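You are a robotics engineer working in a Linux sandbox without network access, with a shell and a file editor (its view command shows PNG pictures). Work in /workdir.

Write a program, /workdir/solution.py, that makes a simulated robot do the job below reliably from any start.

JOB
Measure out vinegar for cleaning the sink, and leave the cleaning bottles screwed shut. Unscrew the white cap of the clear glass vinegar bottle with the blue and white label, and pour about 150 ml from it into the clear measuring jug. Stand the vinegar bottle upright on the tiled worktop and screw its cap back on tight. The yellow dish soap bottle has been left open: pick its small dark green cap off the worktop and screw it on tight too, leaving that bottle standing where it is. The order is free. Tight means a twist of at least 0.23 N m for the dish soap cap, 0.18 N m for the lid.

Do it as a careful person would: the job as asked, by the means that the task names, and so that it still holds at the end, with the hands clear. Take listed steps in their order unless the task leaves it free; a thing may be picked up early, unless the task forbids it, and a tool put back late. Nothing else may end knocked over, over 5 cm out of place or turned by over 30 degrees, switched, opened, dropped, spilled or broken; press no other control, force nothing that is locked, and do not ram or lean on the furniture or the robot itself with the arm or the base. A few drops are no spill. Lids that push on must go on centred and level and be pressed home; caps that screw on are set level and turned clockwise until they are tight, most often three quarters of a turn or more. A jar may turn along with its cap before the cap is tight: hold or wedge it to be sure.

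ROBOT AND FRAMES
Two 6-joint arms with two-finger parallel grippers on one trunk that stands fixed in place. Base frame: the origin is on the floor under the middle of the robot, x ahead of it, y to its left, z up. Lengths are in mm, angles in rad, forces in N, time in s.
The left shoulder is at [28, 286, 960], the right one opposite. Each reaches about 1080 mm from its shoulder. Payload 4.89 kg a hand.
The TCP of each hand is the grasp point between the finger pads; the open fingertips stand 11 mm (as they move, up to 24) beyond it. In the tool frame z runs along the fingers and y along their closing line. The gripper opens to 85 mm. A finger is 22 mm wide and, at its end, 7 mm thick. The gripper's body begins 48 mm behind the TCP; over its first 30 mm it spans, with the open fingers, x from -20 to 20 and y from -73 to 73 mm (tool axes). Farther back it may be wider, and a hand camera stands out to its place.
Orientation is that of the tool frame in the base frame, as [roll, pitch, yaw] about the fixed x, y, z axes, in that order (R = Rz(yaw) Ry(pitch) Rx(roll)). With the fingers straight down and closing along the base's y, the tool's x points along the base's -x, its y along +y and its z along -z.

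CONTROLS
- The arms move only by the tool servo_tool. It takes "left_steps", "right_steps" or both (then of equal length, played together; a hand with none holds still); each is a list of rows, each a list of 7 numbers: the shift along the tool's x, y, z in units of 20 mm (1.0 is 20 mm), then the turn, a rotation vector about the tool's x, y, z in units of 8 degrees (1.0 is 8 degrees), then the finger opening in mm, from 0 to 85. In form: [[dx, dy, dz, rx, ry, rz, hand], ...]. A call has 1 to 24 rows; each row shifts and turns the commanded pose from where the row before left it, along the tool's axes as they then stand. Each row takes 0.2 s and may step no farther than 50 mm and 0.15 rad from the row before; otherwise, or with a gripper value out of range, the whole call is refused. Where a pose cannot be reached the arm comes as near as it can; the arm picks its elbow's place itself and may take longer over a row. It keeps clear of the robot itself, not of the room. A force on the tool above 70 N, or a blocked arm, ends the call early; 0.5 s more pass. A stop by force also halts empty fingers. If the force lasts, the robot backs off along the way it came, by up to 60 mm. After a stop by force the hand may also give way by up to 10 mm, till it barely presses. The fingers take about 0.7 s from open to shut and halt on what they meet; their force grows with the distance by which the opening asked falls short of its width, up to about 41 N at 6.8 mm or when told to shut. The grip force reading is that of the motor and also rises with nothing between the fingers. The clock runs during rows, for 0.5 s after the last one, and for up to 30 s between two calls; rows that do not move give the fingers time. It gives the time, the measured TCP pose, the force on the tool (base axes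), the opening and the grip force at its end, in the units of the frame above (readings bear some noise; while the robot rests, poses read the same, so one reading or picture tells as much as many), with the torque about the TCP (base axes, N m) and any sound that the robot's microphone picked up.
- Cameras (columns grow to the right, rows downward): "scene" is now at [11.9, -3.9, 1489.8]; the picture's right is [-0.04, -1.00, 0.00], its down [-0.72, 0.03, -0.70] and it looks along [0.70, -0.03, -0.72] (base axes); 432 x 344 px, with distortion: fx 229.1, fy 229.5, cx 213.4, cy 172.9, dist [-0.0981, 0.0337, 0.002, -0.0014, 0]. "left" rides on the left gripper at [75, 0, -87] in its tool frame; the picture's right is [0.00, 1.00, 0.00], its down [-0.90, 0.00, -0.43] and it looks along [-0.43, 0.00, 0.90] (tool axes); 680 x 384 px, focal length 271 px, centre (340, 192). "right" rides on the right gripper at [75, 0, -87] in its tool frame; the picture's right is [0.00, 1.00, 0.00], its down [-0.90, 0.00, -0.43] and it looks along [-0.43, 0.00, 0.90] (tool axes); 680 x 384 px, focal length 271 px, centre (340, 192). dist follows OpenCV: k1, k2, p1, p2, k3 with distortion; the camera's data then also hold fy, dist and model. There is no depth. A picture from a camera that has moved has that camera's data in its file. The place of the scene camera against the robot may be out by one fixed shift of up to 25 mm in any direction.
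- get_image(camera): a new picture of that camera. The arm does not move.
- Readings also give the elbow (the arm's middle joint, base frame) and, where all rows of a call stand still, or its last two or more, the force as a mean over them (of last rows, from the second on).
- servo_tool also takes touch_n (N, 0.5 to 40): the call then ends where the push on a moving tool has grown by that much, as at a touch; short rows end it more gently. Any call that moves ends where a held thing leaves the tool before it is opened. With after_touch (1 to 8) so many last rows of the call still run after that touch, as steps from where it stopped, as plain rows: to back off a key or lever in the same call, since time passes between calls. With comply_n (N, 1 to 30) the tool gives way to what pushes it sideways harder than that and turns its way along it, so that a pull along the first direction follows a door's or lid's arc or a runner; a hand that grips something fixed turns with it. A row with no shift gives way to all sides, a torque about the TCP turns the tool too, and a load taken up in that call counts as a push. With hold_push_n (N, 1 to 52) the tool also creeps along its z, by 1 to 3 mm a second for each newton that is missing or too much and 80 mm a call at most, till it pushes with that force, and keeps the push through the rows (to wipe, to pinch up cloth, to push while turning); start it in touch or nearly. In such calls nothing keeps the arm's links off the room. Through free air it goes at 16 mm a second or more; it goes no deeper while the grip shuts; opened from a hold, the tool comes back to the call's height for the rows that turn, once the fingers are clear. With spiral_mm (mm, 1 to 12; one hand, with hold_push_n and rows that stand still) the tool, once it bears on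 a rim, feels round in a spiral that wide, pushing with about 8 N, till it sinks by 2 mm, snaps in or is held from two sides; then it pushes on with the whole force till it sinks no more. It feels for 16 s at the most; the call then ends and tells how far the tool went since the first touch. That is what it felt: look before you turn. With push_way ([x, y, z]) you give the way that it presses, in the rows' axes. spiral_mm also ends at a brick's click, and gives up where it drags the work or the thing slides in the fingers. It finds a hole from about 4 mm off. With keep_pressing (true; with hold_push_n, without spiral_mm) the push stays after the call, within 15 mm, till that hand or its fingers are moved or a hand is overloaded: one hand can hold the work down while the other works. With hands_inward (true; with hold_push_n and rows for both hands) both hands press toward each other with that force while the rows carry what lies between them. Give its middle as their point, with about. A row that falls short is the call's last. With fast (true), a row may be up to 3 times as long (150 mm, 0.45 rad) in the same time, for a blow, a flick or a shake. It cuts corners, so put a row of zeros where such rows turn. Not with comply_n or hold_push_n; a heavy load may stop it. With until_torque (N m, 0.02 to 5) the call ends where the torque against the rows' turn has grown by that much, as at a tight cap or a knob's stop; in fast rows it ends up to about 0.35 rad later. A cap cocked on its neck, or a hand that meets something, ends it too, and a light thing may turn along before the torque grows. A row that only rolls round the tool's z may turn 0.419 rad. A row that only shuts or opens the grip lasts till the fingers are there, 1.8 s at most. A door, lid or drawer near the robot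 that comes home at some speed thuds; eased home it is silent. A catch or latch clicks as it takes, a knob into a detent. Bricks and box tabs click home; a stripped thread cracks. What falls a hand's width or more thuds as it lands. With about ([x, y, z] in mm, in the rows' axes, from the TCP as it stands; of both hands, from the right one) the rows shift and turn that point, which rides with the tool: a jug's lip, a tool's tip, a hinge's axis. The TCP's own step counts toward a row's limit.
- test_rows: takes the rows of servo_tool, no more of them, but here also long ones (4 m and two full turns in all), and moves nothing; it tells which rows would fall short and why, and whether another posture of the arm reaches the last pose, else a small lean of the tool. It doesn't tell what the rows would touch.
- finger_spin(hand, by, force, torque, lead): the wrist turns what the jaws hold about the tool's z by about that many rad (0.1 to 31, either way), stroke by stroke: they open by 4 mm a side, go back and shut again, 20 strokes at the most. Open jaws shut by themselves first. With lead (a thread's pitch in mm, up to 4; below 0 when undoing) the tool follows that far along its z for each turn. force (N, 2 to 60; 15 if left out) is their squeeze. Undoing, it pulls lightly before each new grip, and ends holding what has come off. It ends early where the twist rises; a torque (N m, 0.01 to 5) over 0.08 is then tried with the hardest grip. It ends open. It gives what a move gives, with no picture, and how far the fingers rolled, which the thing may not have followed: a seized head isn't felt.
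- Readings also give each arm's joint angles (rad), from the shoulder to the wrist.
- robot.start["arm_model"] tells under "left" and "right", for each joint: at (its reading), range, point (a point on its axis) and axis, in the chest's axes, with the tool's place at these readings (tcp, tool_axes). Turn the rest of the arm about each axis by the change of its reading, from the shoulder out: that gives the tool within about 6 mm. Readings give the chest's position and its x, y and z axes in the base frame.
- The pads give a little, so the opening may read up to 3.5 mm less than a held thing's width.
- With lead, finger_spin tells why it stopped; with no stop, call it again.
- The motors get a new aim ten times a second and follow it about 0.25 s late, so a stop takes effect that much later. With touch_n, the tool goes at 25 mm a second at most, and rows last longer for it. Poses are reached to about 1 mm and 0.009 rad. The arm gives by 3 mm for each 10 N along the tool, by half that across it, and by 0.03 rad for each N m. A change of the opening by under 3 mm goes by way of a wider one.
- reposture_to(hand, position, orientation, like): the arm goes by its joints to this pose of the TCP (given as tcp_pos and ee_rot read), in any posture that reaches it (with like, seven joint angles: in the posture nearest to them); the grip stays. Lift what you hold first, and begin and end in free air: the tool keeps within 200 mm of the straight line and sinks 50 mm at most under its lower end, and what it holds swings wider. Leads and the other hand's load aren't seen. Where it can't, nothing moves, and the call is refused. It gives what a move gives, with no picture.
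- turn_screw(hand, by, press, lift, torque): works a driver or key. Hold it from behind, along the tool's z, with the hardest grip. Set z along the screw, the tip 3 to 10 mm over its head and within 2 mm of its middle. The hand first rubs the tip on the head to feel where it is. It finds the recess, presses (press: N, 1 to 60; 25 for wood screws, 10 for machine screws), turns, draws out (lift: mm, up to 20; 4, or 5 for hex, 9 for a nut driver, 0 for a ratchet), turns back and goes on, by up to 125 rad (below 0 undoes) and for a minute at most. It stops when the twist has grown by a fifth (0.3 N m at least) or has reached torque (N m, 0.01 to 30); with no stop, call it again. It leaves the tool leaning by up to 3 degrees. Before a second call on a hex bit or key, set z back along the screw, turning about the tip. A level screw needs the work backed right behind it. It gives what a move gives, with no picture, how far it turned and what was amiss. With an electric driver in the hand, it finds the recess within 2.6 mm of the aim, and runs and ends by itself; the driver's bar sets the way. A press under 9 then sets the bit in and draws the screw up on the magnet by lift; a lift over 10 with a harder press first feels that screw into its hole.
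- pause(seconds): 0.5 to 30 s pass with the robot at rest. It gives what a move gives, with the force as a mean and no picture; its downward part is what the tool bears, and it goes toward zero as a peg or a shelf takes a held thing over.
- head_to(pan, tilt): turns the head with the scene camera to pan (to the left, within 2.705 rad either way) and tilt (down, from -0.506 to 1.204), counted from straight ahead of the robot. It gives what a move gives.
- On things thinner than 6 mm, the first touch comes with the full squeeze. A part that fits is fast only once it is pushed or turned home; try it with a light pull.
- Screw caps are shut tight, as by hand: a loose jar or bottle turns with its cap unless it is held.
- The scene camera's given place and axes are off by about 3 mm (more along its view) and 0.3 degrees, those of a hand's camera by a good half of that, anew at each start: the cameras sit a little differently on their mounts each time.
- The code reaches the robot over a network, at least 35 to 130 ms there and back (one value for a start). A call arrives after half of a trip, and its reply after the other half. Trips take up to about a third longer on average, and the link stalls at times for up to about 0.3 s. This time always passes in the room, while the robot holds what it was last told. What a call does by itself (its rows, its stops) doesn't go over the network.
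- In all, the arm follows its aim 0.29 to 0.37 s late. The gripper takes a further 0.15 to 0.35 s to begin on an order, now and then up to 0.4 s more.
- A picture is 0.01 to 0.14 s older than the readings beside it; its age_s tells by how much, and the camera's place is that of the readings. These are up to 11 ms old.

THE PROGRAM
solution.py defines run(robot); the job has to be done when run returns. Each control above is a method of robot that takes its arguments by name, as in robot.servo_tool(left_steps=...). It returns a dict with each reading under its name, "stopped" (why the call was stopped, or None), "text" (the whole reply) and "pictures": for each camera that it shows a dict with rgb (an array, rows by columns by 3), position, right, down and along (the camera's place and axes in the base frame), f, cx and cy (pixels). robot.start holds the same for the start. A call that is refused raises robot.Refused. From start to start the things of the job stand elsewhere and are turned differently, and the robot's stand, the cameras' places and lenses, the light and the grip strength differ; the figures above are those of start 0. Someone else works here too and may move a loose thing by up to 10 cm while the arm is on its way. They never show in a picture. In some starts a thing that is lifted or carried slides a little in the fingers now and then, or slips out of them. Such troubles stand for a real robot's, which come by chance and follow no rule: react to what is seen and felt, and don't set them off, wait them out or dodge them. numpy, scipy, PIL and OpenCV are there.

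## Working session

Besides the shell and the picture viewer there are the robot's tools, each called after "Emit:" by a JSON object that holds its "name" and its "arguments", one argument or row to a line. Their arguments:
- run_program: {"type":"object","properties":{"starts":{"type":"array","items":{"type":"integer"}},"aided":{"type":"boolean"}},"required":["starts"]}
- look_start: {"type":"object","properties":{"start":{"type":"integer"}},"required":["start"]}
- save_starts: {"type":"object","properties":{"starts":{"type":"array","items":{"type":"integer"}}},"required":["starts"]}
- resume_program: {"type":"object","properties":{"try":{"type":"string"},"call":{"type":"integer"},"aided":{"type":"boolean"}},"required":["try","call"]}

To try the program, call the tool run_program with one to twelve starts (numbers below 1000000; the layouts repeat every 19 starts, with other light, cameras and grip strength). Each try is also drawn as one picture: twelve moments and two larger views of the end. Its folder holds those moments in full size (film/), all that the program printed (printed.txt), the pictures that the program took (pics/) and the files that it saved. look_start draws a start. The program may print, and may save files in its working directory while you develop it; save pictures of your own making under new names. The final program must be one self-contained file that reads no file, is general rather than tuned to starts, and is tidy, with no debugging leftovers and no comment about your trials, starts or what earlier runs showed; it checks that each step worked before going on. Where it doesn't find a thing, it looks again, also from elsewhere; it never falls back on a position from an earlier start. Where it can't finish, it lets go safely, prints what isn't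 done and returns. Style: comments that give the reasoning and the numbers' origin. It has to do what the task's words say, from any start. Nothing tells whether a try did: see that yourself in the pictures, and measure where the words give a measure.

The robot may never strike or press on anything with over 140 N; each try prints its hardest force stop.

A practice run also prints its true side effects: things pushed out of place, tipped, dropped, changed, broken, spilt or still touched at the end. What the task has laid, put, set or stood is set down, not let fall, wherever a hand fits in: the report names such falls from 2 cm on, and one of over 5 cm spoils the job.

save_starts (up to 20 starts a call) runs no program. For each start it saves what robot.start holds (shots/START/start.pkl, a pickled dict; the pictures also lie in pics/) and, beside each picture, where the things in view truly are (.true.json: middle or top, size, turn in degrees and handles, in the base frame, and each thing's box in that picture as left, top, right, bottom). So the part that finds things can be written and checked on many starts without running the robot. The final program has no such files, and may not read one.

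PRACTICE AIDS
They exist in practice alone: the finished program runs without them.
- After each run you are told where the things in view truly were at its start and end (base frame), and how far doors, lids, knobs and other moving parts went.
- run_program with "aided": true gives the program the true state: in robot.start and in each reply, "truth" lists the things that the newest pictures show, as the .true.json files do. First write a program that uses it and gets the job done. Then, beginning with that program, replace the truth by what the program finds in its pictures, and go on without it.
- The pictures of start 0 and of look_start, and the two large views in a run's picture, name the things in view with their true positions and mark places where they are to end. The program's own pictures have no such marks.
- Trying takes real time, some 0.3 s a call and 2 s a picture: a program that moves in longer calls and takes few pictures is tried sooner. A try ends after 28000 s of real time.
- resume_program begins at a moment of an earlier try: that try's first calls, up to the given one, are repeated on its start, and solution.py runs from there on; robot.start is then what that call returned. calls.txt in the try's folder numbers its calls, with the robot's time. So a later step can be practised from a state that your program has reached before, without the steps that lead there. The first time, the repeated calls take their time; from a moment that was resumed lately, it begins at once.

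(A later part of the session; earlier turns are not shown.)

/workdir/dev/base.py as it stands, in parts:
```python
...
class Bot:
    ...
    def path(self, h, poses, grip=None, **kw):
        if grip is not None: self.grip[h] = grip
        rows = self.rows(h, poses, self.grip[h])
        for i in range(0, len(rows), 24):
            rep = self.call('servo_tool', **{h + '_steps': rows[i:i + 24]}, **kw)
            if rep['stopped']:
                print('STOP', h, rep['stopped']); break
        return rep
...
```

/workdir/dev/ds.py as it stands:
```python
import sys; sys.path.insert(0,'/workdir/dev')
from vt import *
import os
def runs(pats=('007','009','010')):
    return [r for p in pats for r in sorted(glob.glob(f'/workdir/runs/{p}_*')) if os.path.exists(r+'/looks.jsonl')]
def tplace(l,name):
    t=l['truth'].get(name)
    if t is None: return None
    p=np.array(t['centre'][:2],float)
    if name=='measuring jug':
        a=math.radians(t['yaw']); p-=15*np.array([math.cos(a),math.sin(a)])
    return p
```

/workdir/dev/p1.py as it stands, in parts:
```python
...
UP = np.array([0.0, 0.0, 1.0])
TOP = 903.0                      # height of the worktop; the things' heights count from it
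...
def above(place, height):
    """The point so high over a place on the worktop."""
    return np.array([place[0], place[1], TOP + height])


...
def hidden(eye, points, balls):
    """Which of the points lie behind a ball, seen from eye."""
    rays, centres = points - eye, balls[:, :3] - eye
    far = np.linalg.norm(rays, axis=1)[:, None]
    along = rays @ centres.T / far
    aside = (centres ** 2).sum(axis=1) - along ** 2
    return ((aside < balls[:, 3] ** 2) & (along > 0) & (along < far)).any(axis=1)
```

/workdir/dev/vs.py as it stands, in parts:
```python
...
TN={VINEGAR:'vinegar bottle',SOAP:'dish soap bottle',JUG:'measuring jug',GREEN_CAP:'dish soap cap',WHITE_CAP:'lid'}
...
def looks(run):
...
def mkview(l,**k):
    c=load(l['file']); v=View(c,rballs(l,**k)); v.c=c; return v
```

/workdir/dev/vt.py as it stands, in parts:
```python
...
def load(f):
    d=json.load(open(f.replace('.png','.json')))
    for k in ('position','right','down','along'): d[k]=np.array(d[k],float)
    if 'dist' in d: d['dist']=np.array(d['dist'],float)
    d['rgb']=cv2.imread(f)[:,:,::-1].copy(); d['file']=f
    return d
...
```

View /tmp/m.png

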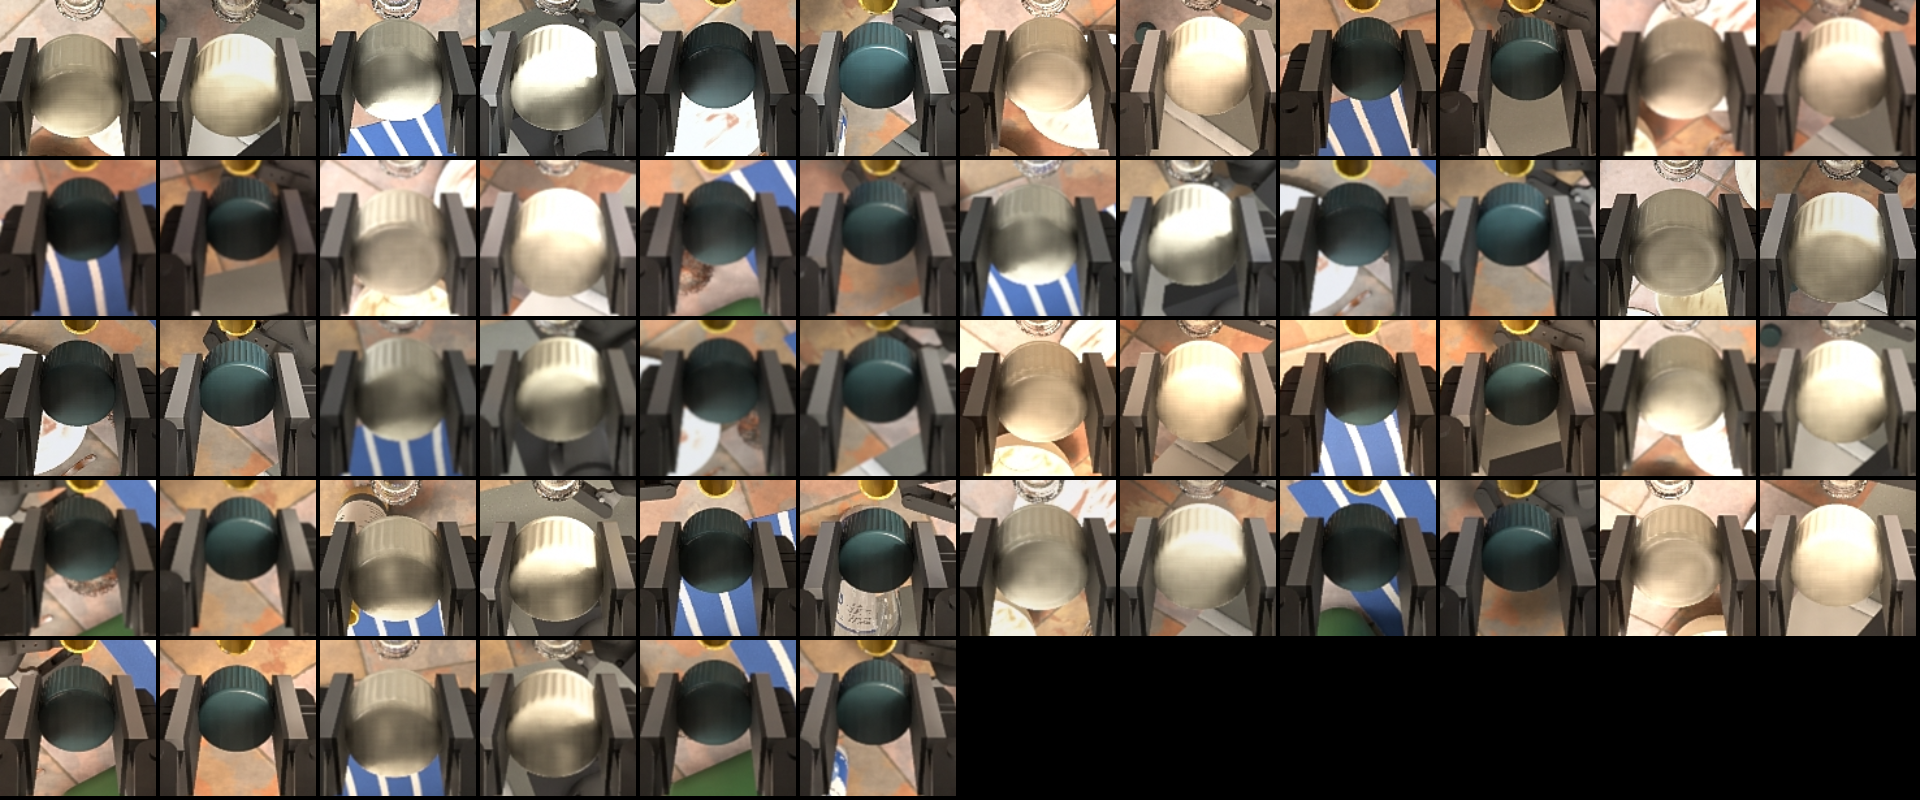

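```bash
cd /workdir; cat > dev/p2.py <<'E'


# ---------------------------------------------------------------------------- the things

# Colours are taken from logarithms, as (brightness, red - green, green - blue, teal), so that
# exposure and colour cast drop out of a difference. A cue weighs the step from outside an outline
# to inside it; its weights are about one over the step that the thing makes.
PLAIN = (0, 0, 0, 0)
BRIGHTER, DARKER = (6, 0, 0, 0), (-6, 0, 0, 0)
GREYER = (0, -12, -12, 0)        # glass and label against the reddish tiles
WHITER = (4, -12, 0, 0)
YELLOWER = (0, 0, 3, 0)
GREENER = (0, 0, 0, 2.5)


def wall(low, high, n, cue=PLAIN):
    """n samples on either flank of a round wall from low to high, each given as (radius, height).

    A sample is (radius, height, slope, flank, angle from the side that faces the camera, cue).
    """
    slope = (high[0] - low[0]) / (high[1] - low[1])
    heights = low[1] + (np.arange(n) + 0.5) / n * (high[1] - low[1])
    return [(low[0] + slope * (z - low[1]), z, slope, flank, 0.0, *cue) for z in heights for flank in (-1, 1)]


def arc(radius, height, n, cue=PLAIN, span=2.8, middle=0.0):
    """n samples on a level circle, by default on its half that faces the camera."""
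    return [(radius, height, 0.0, 0, middle + span * ((i + 0.5) / n - 0.5), *cue) for i in range(n)]


def far_arc(radius, height, n, cue=PLAIN, span=3.3):
    return arc(radius, height, n, cue, span, math.pi)


@dataclass(frozen=True, eq=False)
class Thing:
    """A round thing of the job. All sizes are measured from pictures."""
    name: str
    height: float
    width: float
    hull: tuple      # (radius, height) of upright cylinders that enclose it
    outline: list
    sure: float      # a match this good is the thing: midway between its own and the clutter's


@dataclass(frozen=True, eq=False)
class Cap(Thing):
    gripped: list    # what the fingers leave in sight of its outline
    depth: float     # how far it sinks over the neck before the thread begins
    torque: float    # half as much again as the job asks: the wrist's reading has 0.03 N m of noise


@dataclass(frozen=True, eq=False)
class Bottle(Thing):
    cap: Cap
    open_top: list   # outlines for a close look from above
    shut_top: list


WHITE_CAP = Cap(
    "white cap", 18.0, 32.0, hull=((16, 18),), sure=0.35, depth=11.0, torque=0.29,
    outline=arc(16, 0, 10, WHITER) + wall((16, 1), (16, 17), 2, WHITER) + far_arc(15.3, 17, 12, WHITER),
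    gripped=arc(16, -0.5, 14, span=2.2) + far_arc(15, 16.5, 14, span=2.4))
GREEN_CAP = Cap(
    "green cap", 16.0, 27.0, hull=((14, 16),), sure=0.42, depth=9.5, torque=0.345,
    outline=arc(13.5, 0, 10, GREENER) + wall((13.5, 1), (13.5, 15), 2, GREENER) + far_arc(13, 15, 12, GREENER),
    gripped=arc(13.5, -0.5, 14, span=2.2) + far_arc(12.8, 14.5, 14, span=2.4))
VINEGAR = Bottle(
    "vinegar bottle", 233.0, 66.0, hull=((34, 150), (26, 185), (17, 237)), sure=0.24, cap=WHITE_CAP,
    outline=(arc(32, 2, 10, GREYER) + wall((33, 5), (33, 120), 12, GREYER)     # foot and label
             + arc(33, 120, 6) + far_arc(30, 122, 6)                           # the label's blue top line
             + wall((32, 135), (14, 190), 5)                                   # shoulder
             + arc(16, 214, 4, BRIGHTER) + wall((16, 215), (16, 235), 2, BRIGHTER)
             + far_arc(15, 235, 6, BRIGHTER)),                                 # white cap
    open_top=(arc(16, 215, 14, BRIGHTER, span=3.2) + arc(13.5, 218, 14, DARKER)    # white collar
              + arc(10.5, 232, 8, BRIGHTER) + far_arc(12.8, 232, 14)),             # glass rim
    shut_top=arc(16, 214, 12) + wall((16, 214), (16, 233), 4) + arc(15.3, 235, 8) + far_arc(15.3, 234, 20))
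SOAP = Bottle(
    "dish soap bottle", 186.0, 60.0, hull=((31, 145), (15, 190)), sure=0.4, cap=GREEN_CAP,
    outline=(arc(29.5, 1, 8) + wall((30, 5), (30, 110), 8)
             + arc(30, 40, 6, BRIGHTER, span=2.2) + arc(30, 110, 8, YELLOWER, span=2.4)    # white label
             + wall((29, 125), (12, 158), 4, YELLOWER) + wall((10.5, 168), (10.5, 186), 2, YELLOWER)),
    open_top=arc(8.2, 186, 24, DARKER, span=2 * math.pi) + far_arc(10.3, 186, 12, YELLOWER),
    shut_top=[(radius, 173 + height, *rest) for radius, height, *rest in GREEN_CAP.outline])
JUG = Thing(
    "measuring jug", 145.0, 120.0, hull=((60, 145),), sure=0.2,
    outline=(arc(48.5, 1, 14, GREYER) + far_arc(48, 3, 12) + wall((49, 5), (59, 144), 10, GREYER)
             + arc(59, 144, 12) + far_arc(59, 145, 16, GREYER)))
# Straight edges (from, to) on the left of a jug whose handle points along x: the handle's upright
# and level bars, and the spout's flank.
JUG_EDGES = (((95, 8, 40), (95, 8, 120)), ((92, 10, 132), (64, 10, 132)), ((-48, 34, 145), (-74, 3, 143)))


# ---------------------------------------------------------------------------- seeing

class View:
    """A hand camera's picture, ready for matching outlines; balls cover the robot in it."""

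    def __init__(self, picture, balls, eye_shift):
        self.eye = np.array(picture["position"], float) + eye_shift
        self.axes = np.array([picture["right"], picture["down"], picture["along"]], float)
        self.focal = picture["f"]
        self.middle = np.array([picture["cx"], picture["cy"]]) - 0.5      # pixel 0 spans 0 to 1
        red, green, blue = cv2.split(np.log(cv2.GaussianBlur(np.float32(picture["rgb"]), (0, 0), 0.8) + 20))
        self.colour = cv2.merge([(red + green + blue) / 3, red - green, green - blue,
                                 green - red - abs(green - blue)])
        # Edges as (cos, sin) of twice their normal's angle, so that either polarity counts and
        # clutter averages out. Slopes under 3 % a pixel, about the grain, count less.
        dx, dy = (cv2.Sobel(self.colour, -1, *order, scale=1 / 8) * np.float32([1, 2, 2, 0])
                  for order in ((1, 0), (0, 1)))
        xx, yy, xy = (dx * dx).sum(axis=2), (dy * dy).sum(axis=2), (dx * dy).sum(axis=2)
        power = xx + yy + 0.03 ** 2
        self.edges = cv2.GaussianBlur(cv2.merge([(xx - yy) / power, 2 * xy / power]), (0, 0), 0.8)
        rows, columns = red.shape
        v, u = np.mgrid[1.5:rows:4, 1.5:columns:4]
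        rays = np.dstack([u - self.middle[0], v - self.middle[1], np.full(u.shape, self.focal)]) @ self.axes
        covered = hidden(self.eye, self.eye + 10 * rays.reshape(-1, 3), balls).reshape(u.shape)
        self.free = cv2.resize(np.float32(~covered), (columns, rows))
        self.free[:3] = self.free[-3:] = self.free[:, :3] = self.free[:, -3:] = 0

    def pixels(self, points):
        seen = (points - self.eye) @ self.axes.T
        return np.float32(self.middle + self.focal * seen[..., :2] / np.maximum(seen[..., 2:], 1.0))

    def along(self, points, tangents, cues, real=True):
        """Sums over curves (rows of points) that have their inside on the left: of the samples
        in sight, of their edges, of the samples with a cue, and of their cues."""
        def sample(layer, pixels):
            return cv2.remap(layer, pixels, None, cv2.INTER_LINEAR)

        at = self.pixels(points)
        way = self.pixels(points + tangents) - at
        out = way[..., ::-1] * np.float32([-1, 1]) / (np.linalg.norm(way, axis=2, keepdims=True) + 1e-6)
        edges = sample(self.edges, at)
        edge = edges[..., 0] * (out[..., 0] ** 2 - out[..., 1] ** 2) + edges[..., 1] * 2 * out.prod(axis=2)
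        step = sample(self.colour, at - 2 * out) - sample(self.colour, at + 2 * out)
        seen = sample(self.free, at) * real
        terms = 1, edge, np.any(cues, axis=-1), np.tanh((step * cues).sum(axis=2))
        return np.array([(seen * term).sum(axis=1) for term in terms]) / points.shape[1]

    def round_thing(self, outline, feet):
        """The same sums for an upright round thing with the middle of its foot at each of feet."""
        outline = np.array(outline)
        (radius, height, slope, flank, angle), cues = outline.T[:5], outline[:, 5:]
        x, y, z = (self.eye - feet).T[..., None]
        # A line of sight grazes a cone at the angle with this cosine.
        grazing = (radius + slope * (z - height)) / (np.hypot(x, y) + 1e-6)
        angle = np.arctan2(y, x) + angle + flank * np.arccos(np.clip(grazing, -1, 1))
        cos, sin, level = np.cos(angle), np.sin(angle), flank == 0
        points = feet[:, None] + np.dstack(np.broadcast_arrays(radius * cos, radius * sin, height))
        tangents = np.dstack(np.broadcast_arrays(
            flank * slope * cos - level * sin, flank * slope * sin + level * cos, flank))
        return self.along(points, tangents, cues, level | (abs(grazing) < 1))


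def merit(sums):
    """How well curves match, up to 1, from the views' sums: the mean edge, scaled down where the
    colours disagree. A quarter of a curve counts as blank, so that a glimpse can't win."""
    seen, edge, cued, cue = sum(sums)
    return edge / (seen + 0.25) * np.clip(0.2 + (cue + 1e-6) / (cued + 1e-6), 0, 1)


def match(views, outline, feet):
    return np.concatenate([merit(view.round_thing(outline, some) for view in views)
                           for some in np.array_split(feet, 1 + len(feet) // 4000)])


def lattice(low, high, step):
    """Points on the worktop between two corners."""
    x, y = np.mgrid[low[0]:high[0]:step, low[1]:high[1]:step]
    return np.column_stack([x.ravel(), y.ravel(), np.full(x.size, TOP)])


def best_near(views, outline, place, reach, step):
    """(merit, place) of an outline's best match within reach of a place."""
    feet = lattice(place - reach, place + reach + step / 2, step)
    merits = match(views, outline, feet)
    return merits.max(), feet[merits.argmax(), :2]


def best_among(views, outline, feet):
    """The same among coarse feet, of which the four best that lie apart are refined."""
    merits, peaks = match(views, outline, feet), []
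    for _ in range(4):
        peak = feet[merits.argmax()]
        peaks.append(best_near(views, outline, peak[:2], 5.0, 0.5))
        merits[np.linalg.norm(feet - peak, axis=1) < 12] = -1
    return max(peaks, key=lambda p: p[0])


def find_handle(views, place):
    """The azimuth of the jug's handle, or None unless one side stands out clearly."""
    azimuths = np.radians(np.arange(0, 360, 1.5))
    turns = Rotation.from_rotvec(np.outer(-azimuths, UP)).as_matrix()
    edges = [np.linspace(a, b, 6) for a, b in JUG_EDGES]
    edges += [edge[::-1] * [1, -1, 1] for edge in edges]
    points = above(place, 0) + np.vstack(edges) @ turns
    tangents = np.vstack([np.gradient(edge, axis=0) for edge in edges]) @ turns
    merits = merit(view.along(points, tangents, GREYER) for view in views)
    best = azimuths[merits.argmax()]
    rival = merits[np.cos(azimuths - best) < math.cos(0.4)].max()
    return best if merits.max() > max(0.07, 1.5 * rival) else None


def find_worktop(views):
    """(x of the worktop's front edge, y of its left end), or None.

    They are the outermost straight lines at which reddish tiles meet grey. At the front that is
    the lower edge of the tiled face, 45 mm down.
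    """
    def outermost(points, tangent):
        merits = merit(view.along(points, np.array(tangent), GREYER) for view in views)
        return points[np.argmax(merits > 0.6 * merits.max()), 0] if merits.max() > 0.2 else None

    x, y = np.mgrid[250.0:750:2, -400.0:500:10]
    front = outermost(np.dstack([x, y, np.full(x.shape, TOP - 45)]), (0, 1, 0))
    if front is None:
        return None
    y, x = np.mgrid[1000.0:350:-2, front[0] + 20:front[0] + 260:5]
    end = outermost(np.dstack([x, y, np.full(x.shape, TOP)]), (1, 0, 0))
    return None if end is None else (front[0], end[1])
E
sed -i 's/v=View(c,rballs(l,\*\*k)); v.c=c/v=View(c,rballs(l,**k),0); v.c=c/' dev/vs.py
cat > dev/t3.py <<'E'
import sys; sys.path.insert(0,'/workdir/dev')
from vs import *
NB=np.zeros((0,4))
for r in runs(sys.argv[1:] or ('007','009','010')):
    L=looks(r); S=[l for l in L if l['tag']=='survey']; V=[mkview(l) for l in S]; l=S[-1]; w=l['truth']['tiled worktop']['top']
    out=[np.array(find_worktop(vv) or (0,0))-[w[0]-365,w[1]+690] for vv in (V[:1],V)]
    m,p=best_near(V,JUG.outline,tplace(l,TN[JUG]),8,1); h=find_handle(V,p); out.append(None if h is None else round((math.degrees(h)-l['truth']['measuring jug']['yaw']+180)%360-180))
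    print(r[-2:],*out); out=[]; shift=np.zeros(3)
    for tag,name,ol,cap in (('lid','lid',VINEGAR.shut_top,None),('mouth_vinegar bottle','vinegar bottle',VINEGAR.open_top,WHITE_CAP),('green_near','dish soap cap',GREEN_CAP.outline,None),('mouth_dish soap bottle','dish soap bottle',SOAP.open_top,GREEN_CAP),('shut_vinegar bottle','lid',VINEGAR.shut_top,None),('shut_dish soap bottle','dish soap cap',SOAP.shut_top,None)):
        E=[];Q=[];R=[];Z=[]
        for l in L:
            if l['tag']!=tag: continue
            tp,A=l['pose']['left']; v=View(load(l['file']),NB,A@shift); p=tplace(l,name)
            m,q=best_near([v],ol,p,15,1); m,q=best_near([v],ol,q,1.5,.25); E.append(q-p); Q.append(m); R.append(A)
            other={id(VINEGAR.shut_top):VINEGAR.open_top,id(VINEGAR.open_top):VINEGAR.shut_top,id(SOAP.open_top):SOAP.shut_top,id(SOAP.shut_top):SOAP.open_top}.get(id(ol))
            if other: Q.append(-best_near([v],other,p,15,1)[0])
            if cap:
                zs=np.arange(0,40,.5); M=match([v],cap.gripped,tp+np.outer(zs,A[:,2])); Z+=[M.max(),zs[M.argmax()]-(tp[2]-l['truth'][TN[cap]]['centre'][2]+cap.height/2)]
        if len(E)==2: d=R[0].T@np.array([*(E[1]-E[0])/2,0]); shift=shift+d
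        if E: print('    ',tag[:9],np.mean(E,0).round(1),np.round(Q,2),shift[:2].round(1) if len(E)==2 else '',np.round(Z,2))
E
python3 dev/t3.py
```

```text
t1 [-5. 14.] [-7. 14.] 0
     lid [0.9 0.1] [ 0.49 -0.11  0.54 -0.12] [2.1 0.3] []
     mouth_vin [0.5 0.8] [ 0.45 -0.26  0.53 -0.28] [2.1 0.3] [0.46 2.65 0.59 1.71]
     green_nea [ 0.2 -0.2] [0.49]  []
     shut_vine [0.  0.8] [ 0.44 -0.1 ]  []
16 [-9. 12.] [-11.  12.] None
     lid [ 0.5 -0.4] [ 0.52 -0.08  0.65 -0.09] [1.5 0.9] []
t3 [-405. -610.] [-13.  12.] 1
     lid [0.  0.6] [ 0.47 -0.1   0.6  -0.13] [-1.2  0.2] []
     mouth_vin [0.  0.2] [ 0.54 -0.32  0.52 -0.26] [-0.8 -0. ] [0.46 0.74 0.63 0.65]
     green_nea [-0.5  0.5] [0.45]  []
     mouth_dis [0.  0.2] [ 0.64 -0.04  0.68 -0.02] [-2.   0.1] [ 0.69 -0.44  0.67  0.35]
     shut_vine [-0.5 -0.2] [ 0.44 -0.11]  []
     shut_dish [-0.2 -0.5] [ 0.54 -0.05]  []
21 [-9. 16.] [-9. 14.] 1
     lid [ 0.5 -1. ] [ 0.46 -0.1   0.61 -0.13] [-1.2 -3.3] []
     mouth_vin [ 0.6 -0.9] [ 0.51 -0.26  0.49 -0.26] [-1.2 -3.4] [0.37 2.03 0.51 1.69]
     green_nea [ 0.  -0.8] [0.48]  []
     mouth_dis [ 0.6 -0.5] [ 0.7  -0.03  0.7  -0.02] [-1.6 -3.3] [0.61 0.54 0.6  0.15]
     shut_vine [-0.2 -0.5] [ 0.51 -0.16]  []
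     shut_dish [0.8 0. ] [ 0.49 -0.07]  []
26 [-11.  14.] [-11.  14.] 0
     lid [-0.8 -0.4] [ 0.59 -0.14  0.59 -0.13] [-1.  -1.6] []
     mouth_vin [-0.4 -0.6] [ 0.48 -0.22  0.56 -0.29] [-1.  -1.8] [0.52 1.3  0.53 1.86]
     green_nea [-1.2  0. ] [0.46]  []
     mouth_dis [-0.9 -0.2] [ 0.69 -0.02  0.69 -0.05] [-1.1 -1.7] [0.67 0.95 0.64 0.8 ]
     shut_vine [-1.  -0.8] [ 0.55 -0.15]  []
     shut_dish [-0.8 -0.2] [ 0.5  -0.08]  []
42 [-11.  12.] [-11.  12.] -1
     lid [ 0.1 -1. ] [ 0.41 -0.1   0.63 -0.1 ] [-0.7 -0.4] []
     mouth_vin [0.1 0. ] [ 0.57 -0.33  0.6  -0.37] [-0.8 -0.3] [0.35 2.35 0.61 2.28]
     green_nea [-0.5 -0.5] [0.53]  []
     mouth_dis [ 0.1 -0.2] [ 0.68 -0.03  0.67 -0.02] [-1.3 -0.6] [ 0.62 -0.98  0.64 -0.44]
     shut_vine [-0.8 -0.5] [ 0.58 -0.1 ]  []
     shut_dish [-0.8 -2. ] [ 0.51 -0.05]  []
43 [-9. 10.] [-9. 10.] 1
     lid [-0.6 -0.9] [ 0.46 -0.09  0.64 -0.11] [1.2 1.6] []
     mouth_vin [-0.6 -0.5] [ 0.5  -0.23  0.57 -0.36] [1.4 1.7] [0.48 2.02 0.63 1.09]
     green_nea [-1.  -0.8] [0.43]  []
     mouth_dis [-0.9 -1. ] [ 0.69 -0.05  0.68 -0.01] [0.6 1.8] [0.68 1.34 0.7  2.02]
     shut_vine [-0.8 -2. ] [ 0.51 -0.13]  []
     shut_dish [-1.2 -1. ] [ 0.49 -0.05]  []
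44 [-11.  16.] [-11.  16.] 0
     lid [-0.1  0.1] [ 0.48 -0.11  0.65 -0.12] [ 0.1 -0.2] []
     mouth_vin [-0.1  0.4] [ 0.46 -0.24  0.56 -0.32] [-0.1 -0.1] [0.5  1.58 0.6  1.49]
     green_nea [-1.   0.8] [0.55]  []
     mouth_dis [-0.4  0.1] [ 0.61 -0.04  0.66 -0.03] [-0.8 -0.4] [ 0.66 -0.07  0.61  0.45]
     shut_vine [-1.2 -0.2] [ 0.53 -0.11]  []
     shut_dish [-1.2 -0.5] [ 0.54 -0.04]  []
46 [-13.  14.] [-13.  14.] 1
     lid [0.1 0. ] [ 0.45 -0.12  0.64 -0.12] [-1.8 -0.9] []
     mouth_vin [0.1 0.5] [ 0.63 -0.36  0.58 -0.39] [-1.9 -0.9] [ 0.54  1.24  0.6  -0.22]
     green_nea [-0.5  0.2] [0.49]  []
     mouth_dis [-0.2  0.2] [ 0.65 -0.04  0.6  -0.02] [-2.5 -0.8] [ 0.72 -1.35  0.7  -0.38]
     shut_vine [-0.5  0. ] [ 0.57 -0.15]  []
     shut_dish [-1.2  0.2] [ 0.46 -0.05]  []
47 [-9. 10.] [-9. 10.] 0
     lid [-0.2  0.6] [ 0.27 -0.1   0.67 -0.14] [-0.6 -1.3] []
     mouth_vin [0.4 0.6] [ 0.5  -0.3   0.57 -0.31] [-0.4 -1.3] [0.56 1.31 0.56 1.51]
     green_nea [-0.2  0.2] [0.46]  []
     mouth_dis [-0.1  0.4] [ 0.69 -0.03  0.69 -0.13] [-0.9 -0.8] [ 0.65  0.53  0.63 -0.61]
     shut_vine [-0.8 -0.5] [ 0.53 -0.14]  []
     shut_dish [ 0.  -0.2] [ 0.48 -0.12]  []
48 [-11.  14.] [-11.  14.] 2
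     lid [ 0.2 -0.1] [ 0.46 -0.1   0.62 -0.11] [-1.7 -1.5] []
     mouth_vin [ 0.4 -0.8] [ 0.49 -0.26  0.57 -0.28] [-1.8 -1.4] [0.46 1.75 0.58 1.89]
     green_nea [ 0.  -0.5] [0.46]  []
     mouth_dis [ 0.5 -0.5] [ 0.61 -0.04  0.68 -0.04] [-2.3 -1.3] [0.6  0.75 0.71 1.15]
     shut_vine [ 0. -1.] [ 0.51 -0.13]  []
     shut_dish [ 0.  -1.8] [ 0.55 -0.05]  []
49 [-7. 14.] [-9. 14.] 0
     lid [-0.5  0. ] [ 0.62 -0.15  0.62 -0.13] [3.2 0.6] []
     mouth_vin [-1.1  0.4] [ 0.6  -0.35  0.53 -0.27] [3.1 0.7] [0.45 0.9  0.56 1.2 ]
     green_nea [-1.   0.5] [0.52]  []
     mouth_dis [-0.4 -0.1] [ 0.69 -0.04  0.69 -0.09] [2.4 0.6] [ 0.69 -0.32  0.69 -0.43]
     shut_vine [-1.  -0.2] [ 0.6  -0.13]  []
     shut_dish [-1.  0.] [ 0.52 -0.04]  []
51 [-13.  16.] [-11.  18.] 0
     lid [-0.1 -0.9] [ 0.39 -0.07  0.61 -0.14] [ 1.3 -1.2] []
     mouth_vin [ 0.2 -1.2] [ 0.53 -0.31  0.53 -0.3 ] [ 0.6 -0.8] [ 0.46 -0.19  0.44  0.61]
     green_nea [ 0.  -0.5] [0.51]  []
     mouth_dis [-0.6 -0.8] [ 0.68 -0.05  0.66 -0.02] [ 0.2 -1.4] [ 0.66 -1.57  0.57 -1.37]
     shut_vine [-1.2 -1. ] [ 0.6  -0.18]  []
     shut_dish [-1.2 -1. ] [ 0.55 -0.05]  []
52 [-9. 12.] [-11.  12.] -2
     lid [ 0.5 -0.4] [ 0.31 -0.07  0.63 -0.11] [0.6 0.6] []
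     mouth_vin [0.2 0. ] [ 0.51 -0.28  0.59 -0.43] [0.4 0.4] [0.51 0.88 0.52 1.27]
     green_nea [ 0.2 -0.2] [0.5]  []
     mouth_dis [ 0.4 -0.1] [ 0.64 -0.04  0.66 -0.05] [-0.5  0.3] [0.66 0.82 0.73 0.49]
     shut_vine [-1.  -0.5] [ 0.56 -0.1 ]  []
     shut_dish [ 0.  -1.2] [ 0.58 -0.05]  []
56 [-11.  14.] [-11.  14.] None
     lid [-0.4  0.1] [ 0.54 -0.12  0.59 -0.12] [-0.4  1.1] []
     mouth_vin [-0.6  0.9] [ 0.61 -0.34  0.55 -0.36] [-0.3  0.9] [0.5  1.3  0.54 1.46]
     green_nea [-0.8  0.2] [0.51]  []
     mouth_dis [-0.6  0.4] [ 0.64 -0.09  0.66 -0.05] [-0.7  1.3] [0.71 0.42 0.69 0.62]
     shut_vine [-1.  -0.2] [ 0.6  -0.14]  []
     shut_dish [-0.5  0. ] [ 0.52 -0.05]  []
```

```bash
cd /workdir; for r in runs/007* runs/009* runs/010*; do echo ${r: -2} $(grep -hE "^weight|^\[\(|POURED" $r/printed.txt); done; grep -h "finger_spin" runs/010*/printed.txt | sed -E 's/.*finger_spin//' | sort | uniq | head -30; grep -h "turn sunk" runs/010*/printed.txt | awk 'NR%2==0' | cut -c1-100
```

```text
t1 weight 6.47 [(74, 0.07), (76, 0.07), (78, 0.09), (80, -0.07), (82, -0.1), (84, 0.0), (86, 0.05), (88, 0.57), (90.3, 1.49)] POURED 148.48484848484844
16 weight 6.45 [(74, -0.07), (76, 0.11), (78, -0.08), (80, 0.19), (82, 0.03), (84, -0.05), (86, 0.14), (88, 0.51), (90.4, 1.41), (90.7, 1.57)] POURED 157.57575757575762
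t3 weight 6.43 [(74, 0.07), (76, -0.09), (78, 0.01), (80, -0.05), (82, -0.09), (84, 0.03), (86, 0.15), (88, 0.54), (90.4, 1.49)] POURED 141.41414141414134
21 weight 6.49 [(82, 0.23), (84, 0.21), (86, 0.22), (88, 0.64), (90.1, 1.48)] POURED 151.5151515151515
26 weight 6.43 [(82, -0.17), (84, 0.0), (86, 0.3), (88, 0.65), (90.1, 1.28), (90.6, 1.46)] POURED 157.57575757575754
42 weight 6.43 [(82, 0.06), (84, -0.08), (86, 0.18), (88, 0.5), (90.5, 1.39), (90.8, 1.5)] POURED 160.60606060606057
43 weight 6.45 [(82, -0.02), (84, -0.06), (86, 0.18), (88, 0.55), (90.3, 1.45)] POURED 145.4545454545455
44 weight 6.39 [(82, -0.07), (84, 0.03), (86, 0.0), (88, 0.44), (90.6, 1.36), (90.9, 1.57)] POURED 158.58585858585852
46 weight 6.52 [(82, 0.13), (84, 0.13), (86, 0.17), (88, 0.67), (90.0, 1.48)] POURED 156.56565656565652
47 weight 6.49 [(82, -0.01), (84, 0.16), (86, 0.21), (88, 0.67), (90.0, 1.52)] POURED 155.55555555555554
48 weight 6.45 [(82, -0.03), (84, -0.04), (86, 0.21), (88, 0.63), (90.1, 1.37), (90.4, 1.41), (90.7, 1.64)] POURED 160.60606060606057
49 weight 6.42 [(82, -0.02), (84, -0.06), (86, 0.08), (88, 0.45), (90.6, 1.57)] POURED 156.56565656565652
51 weight 6.49 [(82, -0.06), (84, 0.09), (86, 0.33), (88.9, 1.1), (89.9, 1.4), (90.2, 1.42)] POURED 142.42424242424244
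52 weight 6.44 [(82, 0.01), (84, -0.01), (86, 0.17), (88, 0.51), (90.4, 1.38), (90.7, 1.53)] POURED 156.56565656565664
56 weight 6.43 [(82, -0.07), (84, 0.01), (86, 0.05), (88, 0.53), (90.4, 1.47)] POURED 142.42424242424244
 ['fingers rolled: -5.428', 'strokes: 3', 'stopped: it has come off its thread and is still held']
 ['fingers rolled: 0.105', 'strokes: 2', 'stopped: the twist at the wrist rose to the torque asked for']
 ['fingers rolled: 0.122', 'strokes: 2', 'stopped: the twist at the wrist rose to the torque asked for']
 ['fingers rolled: 0.14', 'strokes: 2', 'stopped: the twist at the wrist rose to the torque asked for']
 ['fingers rolled: 0.157', 'strokes: 2', 'stopped: the twist at the wrist rose to the torque asked for']
 ['fingers rolled: 0.209', 'strokes: 2', 'stopped: the twist at the wrist rose to the torque asked for']
 ['fingers rolled: 0.244', 'strokes: 2', 'stopped: the twist at the wrist rose to the torque asked for']
turn sunk [ 0.1  1.  14.1] -1.806 [0.02, -0.11, -0.24] [0.3, -0.3, 0.6]
turn sunk [-0.7 -1.  12.9] -1.745 [0.0, -0.02, -0.22] [-0.5, 1.0, 0.7]
turn sunk [-0.1  1.4 14.4] -1.801 [0.05, -0.05, -0.26] [0.3, 0.4, 0.4]
turn sunk [ 0.7  0.5 12. ] -1.719 [0.0, 0.02, -0.25] [-1.7, -0.2, 2.4]
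turn sunk [-0.7  2.9 14.7] -1.831 [-0.01, -0.09, -0.25] [0.4, 0.2, 1.9]
turn sunk [-0.1  1.9 12.2] -1.737 [0.06, 0.01, -0.26] [0.9, 0.2, 0.2]
turn sunk [-3.1 -0.3 14.7] -1.796 [-0.06, -0.02, -0.2] [-0.7, 0.1, -0.2]
turn sunk [-0.2  1.3 12.4] -1.744 [-0.04, 0.04, -0.27] [-0.3, 0.5, 0.4]
turn sunk [-0.7 -0.6 14.3] -1.78 [-0.03, -0.03, -0.23] [1.3, -0.5, 0.8]
turn sunk [ 0.4 -2.1 12.9] -1.759 [-0.06, 0.04, -0.24] [-0.1, 0.0, 1.2]
turn sunk [-1.7  2.  14.8] -1.787 [-0.08, 0.01, -0.28] [-1.6, 0.8, 0.0]
turn sunk [-0.4 -0.4 12.3] -1.731 [0.0, 0.04, -0.25] [0.1, 0.8, 0.3]
turn sunk [-1.8  1.4 14.1] -1.834 [-0.02, -0.04, -0.26] [0.0, 0.2, 1.6]
turn sunk [ 1.5  0.3 12.8] -1.761 [-0.02, 0.01, -0.23] [0.3, -0.2, 1.0]
turn sunk [-0.6  0.2 14.5] -1.812 [0.0, -0.04, -0.21] [0.5, -0.5, 1.2]
turn sunk [-0.1  0.6 12.8] -1.759 [0.1, -0.02, -0.26] [2.0, 1.2, 0.7]
turn sunk [ 1.2 -0.9 14.1] -1.778 [0.02, -0.03, -0.23] [-0.3, -0.9, -0.2]
turn sunk [-0.5  0.6 12.5] -1.763 [0.03, 0.01, -0.26] [-0.4, 1.1, 0.2]
turn sunk [ 2.1  7.1 13.4] -1.738 [0.02, 0.08, -0.28] [0.0, 0.3, -0.6]
turn sunk [ 0.9  3.6 12.8] -1.744 [0.02, -0.03, -0.26] [-0.6, 0.2, 0.0]
```

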